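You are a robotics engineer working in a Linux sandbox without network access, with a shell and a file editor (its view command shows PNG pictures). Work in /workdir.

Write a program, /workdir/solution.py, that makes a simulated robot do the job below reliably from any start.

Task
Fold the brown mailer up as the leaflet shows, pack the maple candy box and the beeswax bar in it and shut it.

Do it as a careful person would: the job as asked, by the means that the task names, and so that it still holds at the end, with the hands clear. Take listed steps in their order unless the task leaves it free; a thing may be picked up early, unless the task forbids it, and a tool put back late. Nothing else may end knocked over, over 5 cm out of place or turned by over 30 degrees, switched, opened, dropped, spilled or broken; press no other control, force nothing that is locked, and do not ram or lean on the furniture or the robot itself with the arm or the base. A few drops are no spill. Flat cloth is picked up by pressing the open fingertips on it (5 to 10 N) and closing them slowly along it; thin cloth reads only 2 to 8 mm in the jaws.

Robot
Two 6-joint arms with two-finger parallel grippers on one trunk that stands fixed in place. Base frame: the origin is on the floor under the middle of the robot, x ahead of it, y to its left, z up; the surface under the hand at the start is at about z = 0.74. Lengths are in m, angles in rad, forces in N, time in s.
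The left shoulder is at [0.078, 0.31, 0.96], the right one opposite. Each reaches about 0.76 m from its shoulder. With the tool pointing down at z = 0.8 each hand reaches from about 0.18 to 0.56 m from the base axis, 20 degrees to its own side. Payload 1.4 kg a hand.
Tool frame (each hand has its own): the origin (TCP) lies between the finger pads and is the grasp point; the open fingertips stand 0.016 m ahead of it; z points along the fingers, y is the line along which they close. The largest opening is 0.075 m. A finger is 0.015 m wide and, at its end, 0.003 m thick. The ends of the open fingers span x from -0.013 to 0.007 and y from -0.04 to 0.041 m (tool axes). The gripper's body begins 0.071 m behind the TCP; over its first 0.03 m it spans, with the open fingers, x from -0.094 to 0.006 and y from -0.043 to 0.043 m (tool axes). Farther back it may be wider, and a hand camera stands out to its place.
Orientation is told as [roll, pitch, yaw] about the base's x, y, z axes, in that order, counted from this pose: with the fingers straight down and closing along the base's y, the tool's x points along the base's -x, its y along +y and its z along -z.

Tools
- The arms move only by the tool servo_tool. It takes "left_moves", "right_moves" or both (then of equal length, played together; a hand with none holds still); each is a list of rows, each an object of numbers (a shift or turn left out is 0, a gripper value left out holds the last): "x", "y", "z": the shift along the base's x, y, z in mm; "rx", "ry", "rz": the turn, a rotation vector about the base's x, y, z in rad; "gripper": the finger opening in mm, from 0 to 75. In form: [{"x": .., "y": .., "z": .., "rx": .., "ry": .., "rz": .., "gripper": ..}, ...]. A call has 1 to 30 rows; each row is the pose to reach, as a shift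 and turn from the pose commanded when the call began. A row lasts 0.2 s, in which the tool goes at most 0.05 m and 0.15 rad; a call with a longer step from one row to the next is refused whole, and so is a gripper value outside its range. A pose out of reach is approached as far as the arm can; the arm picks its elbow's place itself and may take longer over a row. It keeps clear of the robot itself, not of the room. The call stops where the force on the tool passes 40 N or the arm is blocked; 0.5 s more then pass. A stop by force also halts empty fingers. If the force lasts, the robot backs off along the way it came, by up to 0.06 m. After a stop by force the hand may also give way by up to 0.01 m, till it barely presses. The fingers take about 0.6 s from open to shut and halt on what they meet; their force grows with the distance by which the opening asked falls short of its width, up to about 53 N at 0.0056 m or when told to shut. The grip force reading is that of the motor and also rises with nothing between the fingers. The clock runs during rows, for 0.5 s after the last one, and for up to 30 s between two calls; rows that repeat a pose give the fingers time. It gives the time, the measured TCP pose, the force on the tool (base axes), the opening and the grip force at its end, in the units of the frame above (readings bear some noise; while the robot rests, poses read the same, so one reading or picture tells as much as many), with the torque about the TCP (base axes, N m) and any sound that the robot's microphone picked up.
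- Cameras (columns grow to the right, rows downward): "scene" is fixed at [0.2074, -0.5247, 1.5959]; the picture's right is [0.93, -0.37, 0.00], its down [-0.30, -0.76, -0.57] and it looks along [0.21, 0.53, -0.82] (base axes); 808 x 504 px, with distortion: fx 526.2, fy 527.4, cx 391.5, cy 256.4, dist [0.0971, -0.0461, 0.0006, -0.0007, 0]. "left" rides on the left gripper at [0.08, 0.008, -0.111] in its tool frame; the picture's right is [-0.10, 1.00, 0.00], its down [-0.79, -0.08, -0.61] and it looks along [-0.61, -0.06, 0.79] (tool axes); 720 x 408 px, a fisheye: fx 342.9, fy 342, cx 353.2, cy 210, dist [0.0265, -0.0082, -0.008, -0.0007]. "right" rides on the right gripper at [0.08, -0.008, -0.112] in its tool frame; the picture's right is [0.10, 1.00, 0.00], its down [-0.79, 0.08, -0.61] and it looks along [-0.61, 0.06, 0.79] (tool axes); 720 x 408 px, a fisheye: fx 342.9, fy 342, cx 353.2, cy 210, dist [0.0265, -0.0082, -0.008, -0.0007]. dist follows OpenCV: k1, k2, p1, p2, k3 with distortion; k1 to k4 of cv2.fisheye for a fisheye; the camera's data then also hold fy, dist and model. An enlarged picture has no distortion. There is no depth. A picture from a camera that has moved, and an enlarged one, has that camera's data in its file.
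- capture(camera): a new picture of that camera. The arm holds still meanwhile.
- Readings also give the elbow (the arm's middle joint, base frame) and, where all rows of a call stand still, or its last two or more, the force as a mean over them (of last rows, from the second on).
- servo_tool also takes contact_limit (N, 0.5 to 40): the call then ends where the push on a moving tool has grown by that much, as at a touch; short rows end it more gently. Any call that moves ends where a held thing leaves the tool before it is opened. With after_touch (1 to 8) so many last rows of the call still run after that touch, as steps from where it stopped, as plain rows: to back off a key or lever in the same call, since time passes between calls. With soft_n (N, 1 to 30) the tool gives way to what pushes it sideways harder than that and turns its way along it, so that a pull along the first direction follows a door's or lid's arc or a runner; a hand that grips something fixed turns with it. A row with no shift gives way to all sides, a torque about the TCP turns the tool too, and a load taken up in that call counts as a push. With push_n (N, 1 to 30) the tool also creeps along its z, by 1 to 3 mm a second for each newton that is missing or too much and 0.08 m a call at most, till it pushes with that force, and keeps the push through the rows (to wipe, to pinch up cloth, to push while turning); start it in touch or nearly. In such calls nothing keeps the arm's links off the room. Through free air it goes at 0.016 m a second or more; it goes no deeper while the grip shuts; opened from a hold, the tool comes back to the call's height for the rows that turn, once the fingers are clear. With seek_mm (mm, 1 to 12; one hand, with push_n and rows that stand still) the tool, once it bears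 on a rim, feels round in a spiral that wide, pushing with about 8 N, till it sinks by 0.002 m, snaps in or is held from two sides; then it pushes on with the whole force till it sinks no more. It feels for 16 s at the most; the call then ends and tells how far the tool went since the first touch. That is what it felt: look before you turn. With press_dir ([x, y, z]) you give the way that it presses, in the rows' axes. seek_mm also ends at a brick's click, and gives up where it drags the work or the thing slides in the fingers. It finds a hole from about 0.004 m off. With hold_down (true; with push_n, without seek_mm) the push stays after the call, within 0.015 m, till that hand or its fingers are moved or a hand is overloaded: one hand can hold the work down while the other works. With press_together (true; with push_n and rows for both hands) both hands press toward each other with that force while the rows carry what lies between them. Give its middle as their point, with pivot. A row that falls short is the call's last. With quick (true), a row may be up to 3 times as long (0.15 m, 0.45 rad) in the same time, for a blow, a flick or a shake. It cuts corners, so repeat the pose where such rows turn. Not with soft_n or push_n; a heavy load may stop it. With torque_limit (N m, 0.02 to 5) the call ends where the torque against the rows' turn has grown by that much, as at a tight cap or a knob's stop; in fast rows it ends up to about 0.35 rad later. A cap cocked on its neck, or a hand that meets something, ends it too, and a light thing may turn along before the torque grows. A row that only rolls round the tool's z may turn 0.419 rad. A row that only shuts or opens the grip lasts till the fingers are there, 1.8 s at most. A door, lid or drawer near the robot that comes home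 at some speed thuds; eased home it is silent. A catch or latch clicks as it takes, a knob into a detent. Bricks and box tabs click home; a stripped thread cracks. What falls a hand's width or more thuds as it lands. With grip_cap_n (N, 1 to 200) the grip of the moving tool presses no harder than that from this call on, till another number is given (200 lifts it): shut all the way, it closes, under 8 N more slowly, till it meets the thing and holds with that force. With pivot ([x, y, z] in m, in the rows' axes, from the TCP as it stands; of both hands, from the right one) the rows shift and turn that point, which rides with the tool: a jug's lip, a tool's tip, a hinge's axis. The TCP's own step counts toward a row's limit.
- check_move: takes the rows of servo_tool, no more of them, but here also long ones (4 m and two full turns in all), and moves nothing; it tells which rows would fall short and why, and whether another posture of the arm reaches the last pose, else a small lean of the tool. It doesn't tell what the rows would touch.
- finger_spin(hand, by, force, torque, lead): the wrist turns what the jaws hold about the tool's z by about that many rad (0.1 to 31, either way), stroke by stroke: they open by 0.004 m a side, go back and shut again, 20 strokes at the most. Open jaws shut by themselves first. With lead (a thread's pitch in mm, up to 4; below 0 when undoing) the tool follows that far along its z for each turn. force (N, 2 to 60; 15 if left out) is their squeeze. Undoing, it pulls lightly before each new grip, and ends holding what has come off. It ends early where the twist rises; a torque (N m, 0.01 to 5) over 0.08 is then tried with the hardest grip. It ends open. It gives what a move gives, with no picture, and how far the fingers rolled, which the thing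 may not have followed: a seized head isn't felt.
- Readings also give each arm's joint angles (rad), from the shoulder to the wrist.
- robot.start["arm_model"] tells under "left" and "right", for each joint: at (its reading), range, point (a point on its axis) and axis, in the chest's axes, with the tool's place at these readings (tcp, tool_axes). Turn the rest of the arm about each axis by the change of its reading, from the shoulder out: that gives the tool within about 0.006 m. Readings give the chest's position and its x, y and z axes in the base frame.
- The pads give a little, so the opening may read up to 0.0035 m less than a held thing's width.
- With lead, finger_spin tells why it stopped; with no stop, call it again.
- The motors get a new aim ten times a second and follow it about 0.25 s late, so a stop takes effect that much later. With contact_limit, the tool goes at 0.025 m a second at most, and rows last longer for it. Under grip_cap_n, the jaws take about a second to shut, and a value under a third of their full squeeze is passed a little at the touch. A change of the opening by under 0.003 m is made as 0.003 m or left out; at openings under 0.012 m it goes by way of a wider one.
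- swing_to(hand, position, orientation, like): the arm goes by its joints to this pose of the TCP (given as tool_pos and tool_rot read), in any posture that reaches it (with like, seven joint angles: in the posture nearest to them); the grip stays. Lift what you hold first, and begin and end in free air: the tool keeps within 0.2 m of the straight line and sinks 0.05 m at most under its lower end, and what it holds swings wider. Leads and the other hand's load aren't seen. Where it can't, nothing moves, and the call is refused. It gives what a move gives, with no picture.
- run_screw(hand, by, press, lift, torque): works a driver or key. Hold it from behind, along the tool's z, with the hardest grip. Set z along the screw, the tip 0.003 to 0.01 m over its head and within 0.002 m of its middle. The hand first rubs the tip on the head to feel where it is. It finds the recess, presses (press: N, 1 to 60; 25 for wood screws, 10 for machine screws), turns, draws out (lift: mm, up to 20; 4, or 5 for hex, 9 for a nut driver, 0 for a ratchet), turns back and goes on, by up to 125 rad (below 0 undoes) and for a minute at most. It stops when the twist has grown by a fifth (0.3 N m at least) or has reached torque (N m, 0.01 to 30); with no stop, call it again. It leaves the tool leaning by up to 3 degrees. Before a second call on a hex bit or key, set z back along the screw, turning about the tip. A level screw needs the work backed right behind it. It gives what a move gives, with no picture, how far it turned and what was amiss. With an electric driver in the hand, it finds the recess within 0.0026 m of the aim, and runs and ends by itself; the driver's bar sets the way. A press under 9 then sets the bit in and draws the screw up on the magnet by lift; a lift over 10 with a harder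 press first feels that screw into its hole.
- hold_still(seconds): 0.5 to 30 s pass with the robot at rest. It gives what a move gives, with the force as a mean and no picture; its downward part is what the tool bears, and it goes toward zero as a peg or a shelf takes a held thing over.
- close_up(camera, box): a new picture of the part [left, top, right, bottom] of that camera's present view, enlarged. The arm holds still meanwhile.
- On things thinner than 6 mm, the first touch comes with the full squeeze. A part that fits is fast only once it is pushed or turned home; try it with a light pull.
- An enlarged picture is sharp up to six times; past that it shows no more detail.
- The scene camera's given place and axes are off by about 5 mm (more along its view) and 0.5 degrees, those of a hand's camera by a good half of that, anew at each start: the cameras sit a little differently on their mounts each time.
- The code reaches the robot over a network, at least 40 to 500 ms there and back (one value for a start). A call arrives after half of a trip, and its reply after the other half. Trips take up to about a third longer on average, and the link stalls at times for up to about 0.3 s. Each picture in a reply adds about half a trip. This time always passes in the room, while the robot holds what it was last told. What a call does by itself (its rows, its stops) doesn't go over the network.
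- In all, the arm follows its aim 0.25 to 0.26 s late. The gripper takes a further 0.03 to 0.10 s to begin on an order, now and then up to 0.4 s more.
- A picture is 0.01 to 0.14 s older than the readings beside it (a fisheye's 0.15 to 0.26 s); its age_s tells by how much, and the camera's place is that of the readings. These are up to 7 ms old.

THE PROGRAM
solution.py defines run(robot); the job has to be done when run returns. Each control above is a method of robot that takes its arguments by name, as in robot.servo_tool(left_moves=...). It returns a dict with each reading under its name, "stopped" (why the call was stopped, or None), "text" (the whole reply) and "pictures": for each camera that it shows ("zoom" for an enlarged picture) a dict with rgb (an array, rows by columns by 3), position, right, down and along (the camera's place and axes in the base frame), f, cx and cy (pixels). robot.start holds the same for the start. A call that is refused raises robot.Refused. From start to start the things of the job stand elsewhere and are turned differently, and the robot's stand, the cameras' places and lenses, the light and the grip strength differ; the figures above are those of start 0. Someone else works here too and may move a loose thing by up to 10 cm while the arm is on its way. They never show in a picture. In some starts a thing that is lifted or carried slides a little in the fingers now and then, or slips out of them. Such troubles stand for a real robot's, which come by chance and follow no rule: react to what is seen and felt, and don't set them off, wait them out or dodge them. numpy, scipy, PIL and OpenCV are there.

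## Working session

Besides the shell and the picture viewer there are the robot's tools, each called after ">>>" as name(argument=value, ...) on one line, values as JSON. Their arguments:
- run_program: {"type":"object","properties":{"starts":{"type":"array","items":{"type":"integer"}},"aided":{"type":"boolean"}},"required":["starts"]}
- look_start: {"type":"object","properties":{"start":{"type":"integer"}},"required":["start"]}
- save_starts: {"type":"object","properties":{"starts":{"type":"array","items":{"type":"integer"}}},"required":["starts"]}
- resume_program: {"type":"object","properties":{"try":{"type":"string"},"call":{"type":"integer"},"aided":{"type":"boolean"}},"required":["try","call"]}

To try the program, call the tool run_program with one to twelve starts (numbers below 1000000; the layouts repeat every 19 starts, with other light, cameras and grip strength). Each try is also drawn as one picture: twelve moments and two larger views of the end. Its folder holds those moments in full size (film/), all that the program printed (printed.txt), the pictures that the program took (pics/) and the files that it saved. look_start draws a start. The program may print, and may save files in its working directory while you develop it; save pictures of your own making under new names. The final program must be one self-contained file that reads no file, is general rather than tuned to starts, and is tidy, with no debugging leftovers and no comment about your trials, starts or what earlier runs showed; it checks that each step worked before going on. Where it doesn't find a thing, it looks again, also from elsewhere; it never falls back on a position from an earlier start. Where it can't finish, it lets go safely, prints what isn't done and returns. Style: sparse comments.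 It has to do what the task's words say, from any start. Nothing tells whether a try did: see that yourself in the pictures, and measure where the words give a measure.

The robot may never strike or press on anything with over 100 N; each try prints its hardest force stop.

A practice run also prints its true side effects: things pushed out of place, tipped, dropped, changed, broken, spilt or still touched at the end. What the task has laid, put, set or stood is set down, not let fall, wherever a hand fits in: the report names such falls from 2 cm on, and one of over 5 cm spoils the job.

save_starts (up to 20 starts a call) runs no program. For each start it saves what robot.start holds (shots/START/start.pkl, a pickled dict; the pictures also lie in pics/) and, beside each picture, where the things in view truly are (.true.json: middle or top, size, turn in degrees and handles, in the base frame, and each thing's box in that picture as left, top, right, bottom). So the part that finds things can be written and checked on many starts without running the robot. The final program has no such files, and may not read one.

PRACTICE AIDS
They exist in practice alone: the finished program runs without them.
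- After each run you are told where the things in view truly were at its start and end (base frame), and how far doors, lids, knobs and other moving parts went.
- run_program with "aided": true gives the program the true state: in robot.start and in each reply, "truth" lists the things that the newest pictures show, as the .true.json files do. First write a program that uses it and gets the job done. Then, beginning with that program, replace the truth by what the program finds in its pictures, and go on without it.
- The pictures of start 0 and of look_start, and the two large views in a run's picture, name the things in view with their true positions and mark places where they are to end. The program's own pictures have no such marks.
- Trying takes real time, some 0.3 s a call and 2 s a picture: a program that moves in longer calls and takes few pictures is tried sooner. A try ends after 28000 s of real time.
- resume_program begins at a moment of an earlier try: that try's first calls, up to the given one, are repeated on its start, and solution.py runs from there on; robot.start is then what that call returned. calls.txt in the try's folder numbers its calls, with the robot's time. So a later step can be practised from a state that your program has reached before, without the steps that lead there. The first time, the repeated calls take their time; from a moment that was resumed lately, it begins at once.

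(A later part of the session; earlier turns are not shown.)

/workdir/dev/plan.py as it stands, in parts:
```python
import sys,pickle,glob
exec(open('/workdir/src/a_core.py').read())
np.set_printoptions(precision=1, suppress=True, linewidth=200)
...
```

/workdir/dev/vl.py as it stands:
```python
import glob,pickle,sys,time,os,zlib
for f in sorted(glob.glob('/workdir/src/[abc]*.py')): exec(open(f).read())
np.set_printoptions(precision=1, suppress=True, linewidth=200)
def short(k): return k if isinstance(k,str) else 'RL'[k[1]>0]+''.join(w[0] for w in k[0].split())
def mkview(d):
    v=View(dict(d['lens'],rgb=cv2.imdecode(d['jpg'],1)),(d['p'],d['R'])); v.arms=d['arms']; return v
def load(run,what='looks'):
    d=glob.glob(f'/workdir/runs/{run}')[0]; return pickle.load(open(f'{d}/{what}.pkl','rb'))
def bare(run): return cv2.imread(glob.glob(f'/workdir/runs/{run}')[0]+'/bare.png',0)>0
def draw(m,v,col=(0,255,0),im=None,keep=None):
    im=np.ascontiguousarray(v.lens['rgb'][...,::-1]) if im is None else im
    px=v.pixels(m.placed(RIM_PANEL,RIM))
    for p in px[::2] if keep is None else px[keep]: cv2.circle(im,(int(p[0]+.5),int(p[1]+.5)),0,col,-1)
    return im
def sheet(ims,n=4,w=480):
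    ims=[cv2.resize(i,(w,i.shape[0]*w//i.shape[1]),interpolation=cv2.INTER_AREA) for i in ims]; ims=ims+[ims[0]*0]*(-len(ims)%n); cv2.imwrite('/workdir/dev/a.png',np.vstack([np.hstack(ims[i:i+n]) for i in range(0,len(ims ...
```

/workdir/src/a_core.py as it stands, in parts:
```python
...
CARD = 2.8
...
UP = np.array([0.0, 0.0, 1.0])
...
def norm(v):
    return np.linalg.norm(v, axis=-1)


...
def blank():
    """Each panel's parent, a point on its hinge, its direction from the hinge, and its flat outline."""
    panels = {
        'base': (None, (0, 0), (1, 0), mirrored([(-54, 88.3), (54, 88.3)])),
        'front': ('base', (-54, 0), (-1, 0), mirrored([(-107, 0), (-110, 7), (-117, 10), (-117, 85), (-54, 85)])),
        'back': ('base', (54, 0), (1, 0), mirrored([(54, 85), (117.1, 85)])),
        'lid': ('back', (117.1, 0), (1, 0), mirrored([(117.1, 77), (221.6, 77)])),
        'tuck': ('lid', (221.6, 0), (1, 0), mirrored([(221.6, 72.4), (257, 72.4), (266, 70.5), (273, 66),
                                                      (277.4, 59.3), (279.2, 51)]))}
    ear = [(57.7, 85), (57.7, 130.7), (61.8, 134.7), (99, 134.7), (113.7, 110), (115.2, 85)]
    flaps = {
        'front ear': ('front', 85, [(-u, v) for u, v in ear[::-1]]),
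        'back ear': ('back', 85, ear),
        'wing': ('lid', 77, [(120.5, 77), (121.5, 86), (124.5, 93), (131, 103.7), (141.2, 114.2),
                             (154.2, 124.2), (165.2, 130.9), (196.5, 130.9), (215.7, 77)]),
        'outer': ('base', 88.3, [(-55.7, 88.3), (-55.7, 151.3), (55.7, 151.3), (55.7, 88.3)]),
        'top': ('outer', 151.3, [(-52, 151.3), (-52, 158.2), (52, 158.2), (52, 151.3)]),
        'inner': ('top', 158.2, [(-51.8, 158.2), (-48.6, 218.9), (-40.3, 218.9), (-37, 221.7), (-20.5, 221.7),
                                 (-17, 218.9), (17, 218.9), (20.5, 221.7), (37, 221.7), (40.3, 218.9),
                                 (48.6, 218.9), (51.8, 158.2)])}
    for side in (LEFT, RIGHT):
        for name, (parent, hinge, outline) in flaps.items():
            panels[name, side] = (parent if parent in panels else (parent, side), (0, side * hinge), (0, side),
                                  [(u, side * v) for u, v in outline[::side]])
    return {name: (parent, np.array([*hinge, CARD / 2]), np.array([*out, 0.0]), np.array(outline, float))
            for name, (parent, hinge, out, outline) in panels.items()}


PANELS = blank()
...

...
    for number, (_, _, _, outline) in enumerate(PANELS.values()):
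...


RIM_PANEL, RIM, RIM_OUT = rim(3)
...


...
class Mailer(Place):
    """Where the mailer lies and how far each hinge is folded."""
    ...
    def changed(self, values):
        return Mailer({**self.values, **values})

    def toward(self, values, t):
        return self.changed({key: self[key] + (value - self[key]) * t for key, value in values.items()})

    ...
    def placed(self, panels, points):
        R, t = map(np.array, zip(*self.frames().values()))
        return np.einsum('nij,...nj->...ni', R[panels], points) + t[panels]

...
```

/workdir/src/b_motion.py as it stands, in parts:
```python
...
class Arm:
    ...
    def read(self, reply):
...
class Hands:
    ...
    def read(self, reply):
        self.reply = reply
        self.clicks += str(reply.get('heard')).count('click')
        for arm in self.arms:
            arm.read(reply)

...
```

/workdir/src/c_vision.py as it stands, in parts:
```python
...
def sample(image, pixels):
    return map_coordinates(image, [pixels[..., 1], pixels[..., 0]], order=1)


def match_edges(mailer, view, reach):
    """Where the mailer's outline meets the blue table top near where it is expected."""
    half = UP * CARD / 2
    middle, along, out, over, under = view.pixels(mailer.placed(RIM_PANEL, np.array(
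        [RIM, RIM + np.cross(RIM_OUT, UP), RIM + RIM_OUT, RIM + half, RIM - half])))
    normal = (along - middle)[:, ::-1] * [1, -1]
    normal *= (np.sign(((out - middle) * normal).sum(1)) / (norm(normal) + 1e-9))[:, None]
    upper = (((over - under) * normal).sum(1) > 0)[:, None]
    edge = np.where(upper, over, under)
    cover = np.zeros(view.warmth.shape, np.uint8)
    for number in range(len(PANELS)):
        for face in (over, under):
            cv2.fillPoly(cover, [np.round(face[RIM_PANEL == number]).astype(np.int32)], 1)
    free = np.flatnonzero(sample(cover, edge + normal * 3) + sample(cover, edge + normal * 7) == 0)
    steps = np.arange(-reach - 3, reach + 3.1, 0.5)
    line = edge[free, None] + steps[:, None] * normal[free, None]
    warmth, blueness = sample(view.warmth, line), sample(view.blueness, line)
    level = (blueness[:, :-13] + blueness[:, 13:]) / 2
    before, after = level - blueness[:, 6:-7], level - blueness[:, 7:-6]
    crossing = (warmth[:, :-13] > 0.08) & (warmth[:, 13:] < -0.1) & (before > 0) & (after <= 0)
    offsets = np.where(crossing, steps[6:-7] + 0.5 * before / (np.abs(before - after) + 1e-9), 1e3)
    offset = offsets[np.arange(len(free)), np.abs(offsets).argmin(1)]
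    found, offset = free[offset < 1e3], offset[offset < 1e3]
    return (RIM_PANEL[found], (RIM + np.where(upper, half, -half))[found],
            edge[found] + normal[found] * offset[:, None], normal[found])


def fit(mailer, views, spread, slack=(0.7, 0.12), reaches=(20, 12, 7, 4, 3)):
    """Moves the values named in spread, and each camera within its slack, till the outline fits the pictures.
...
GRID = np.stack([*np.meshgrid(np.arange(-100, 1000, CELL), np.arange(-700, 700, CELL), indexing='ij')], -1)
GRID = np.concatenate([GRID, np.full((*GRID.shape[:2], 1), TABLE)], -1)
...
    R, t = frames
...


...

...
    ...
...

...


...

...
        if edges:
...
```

View /workdir/dev/a.png

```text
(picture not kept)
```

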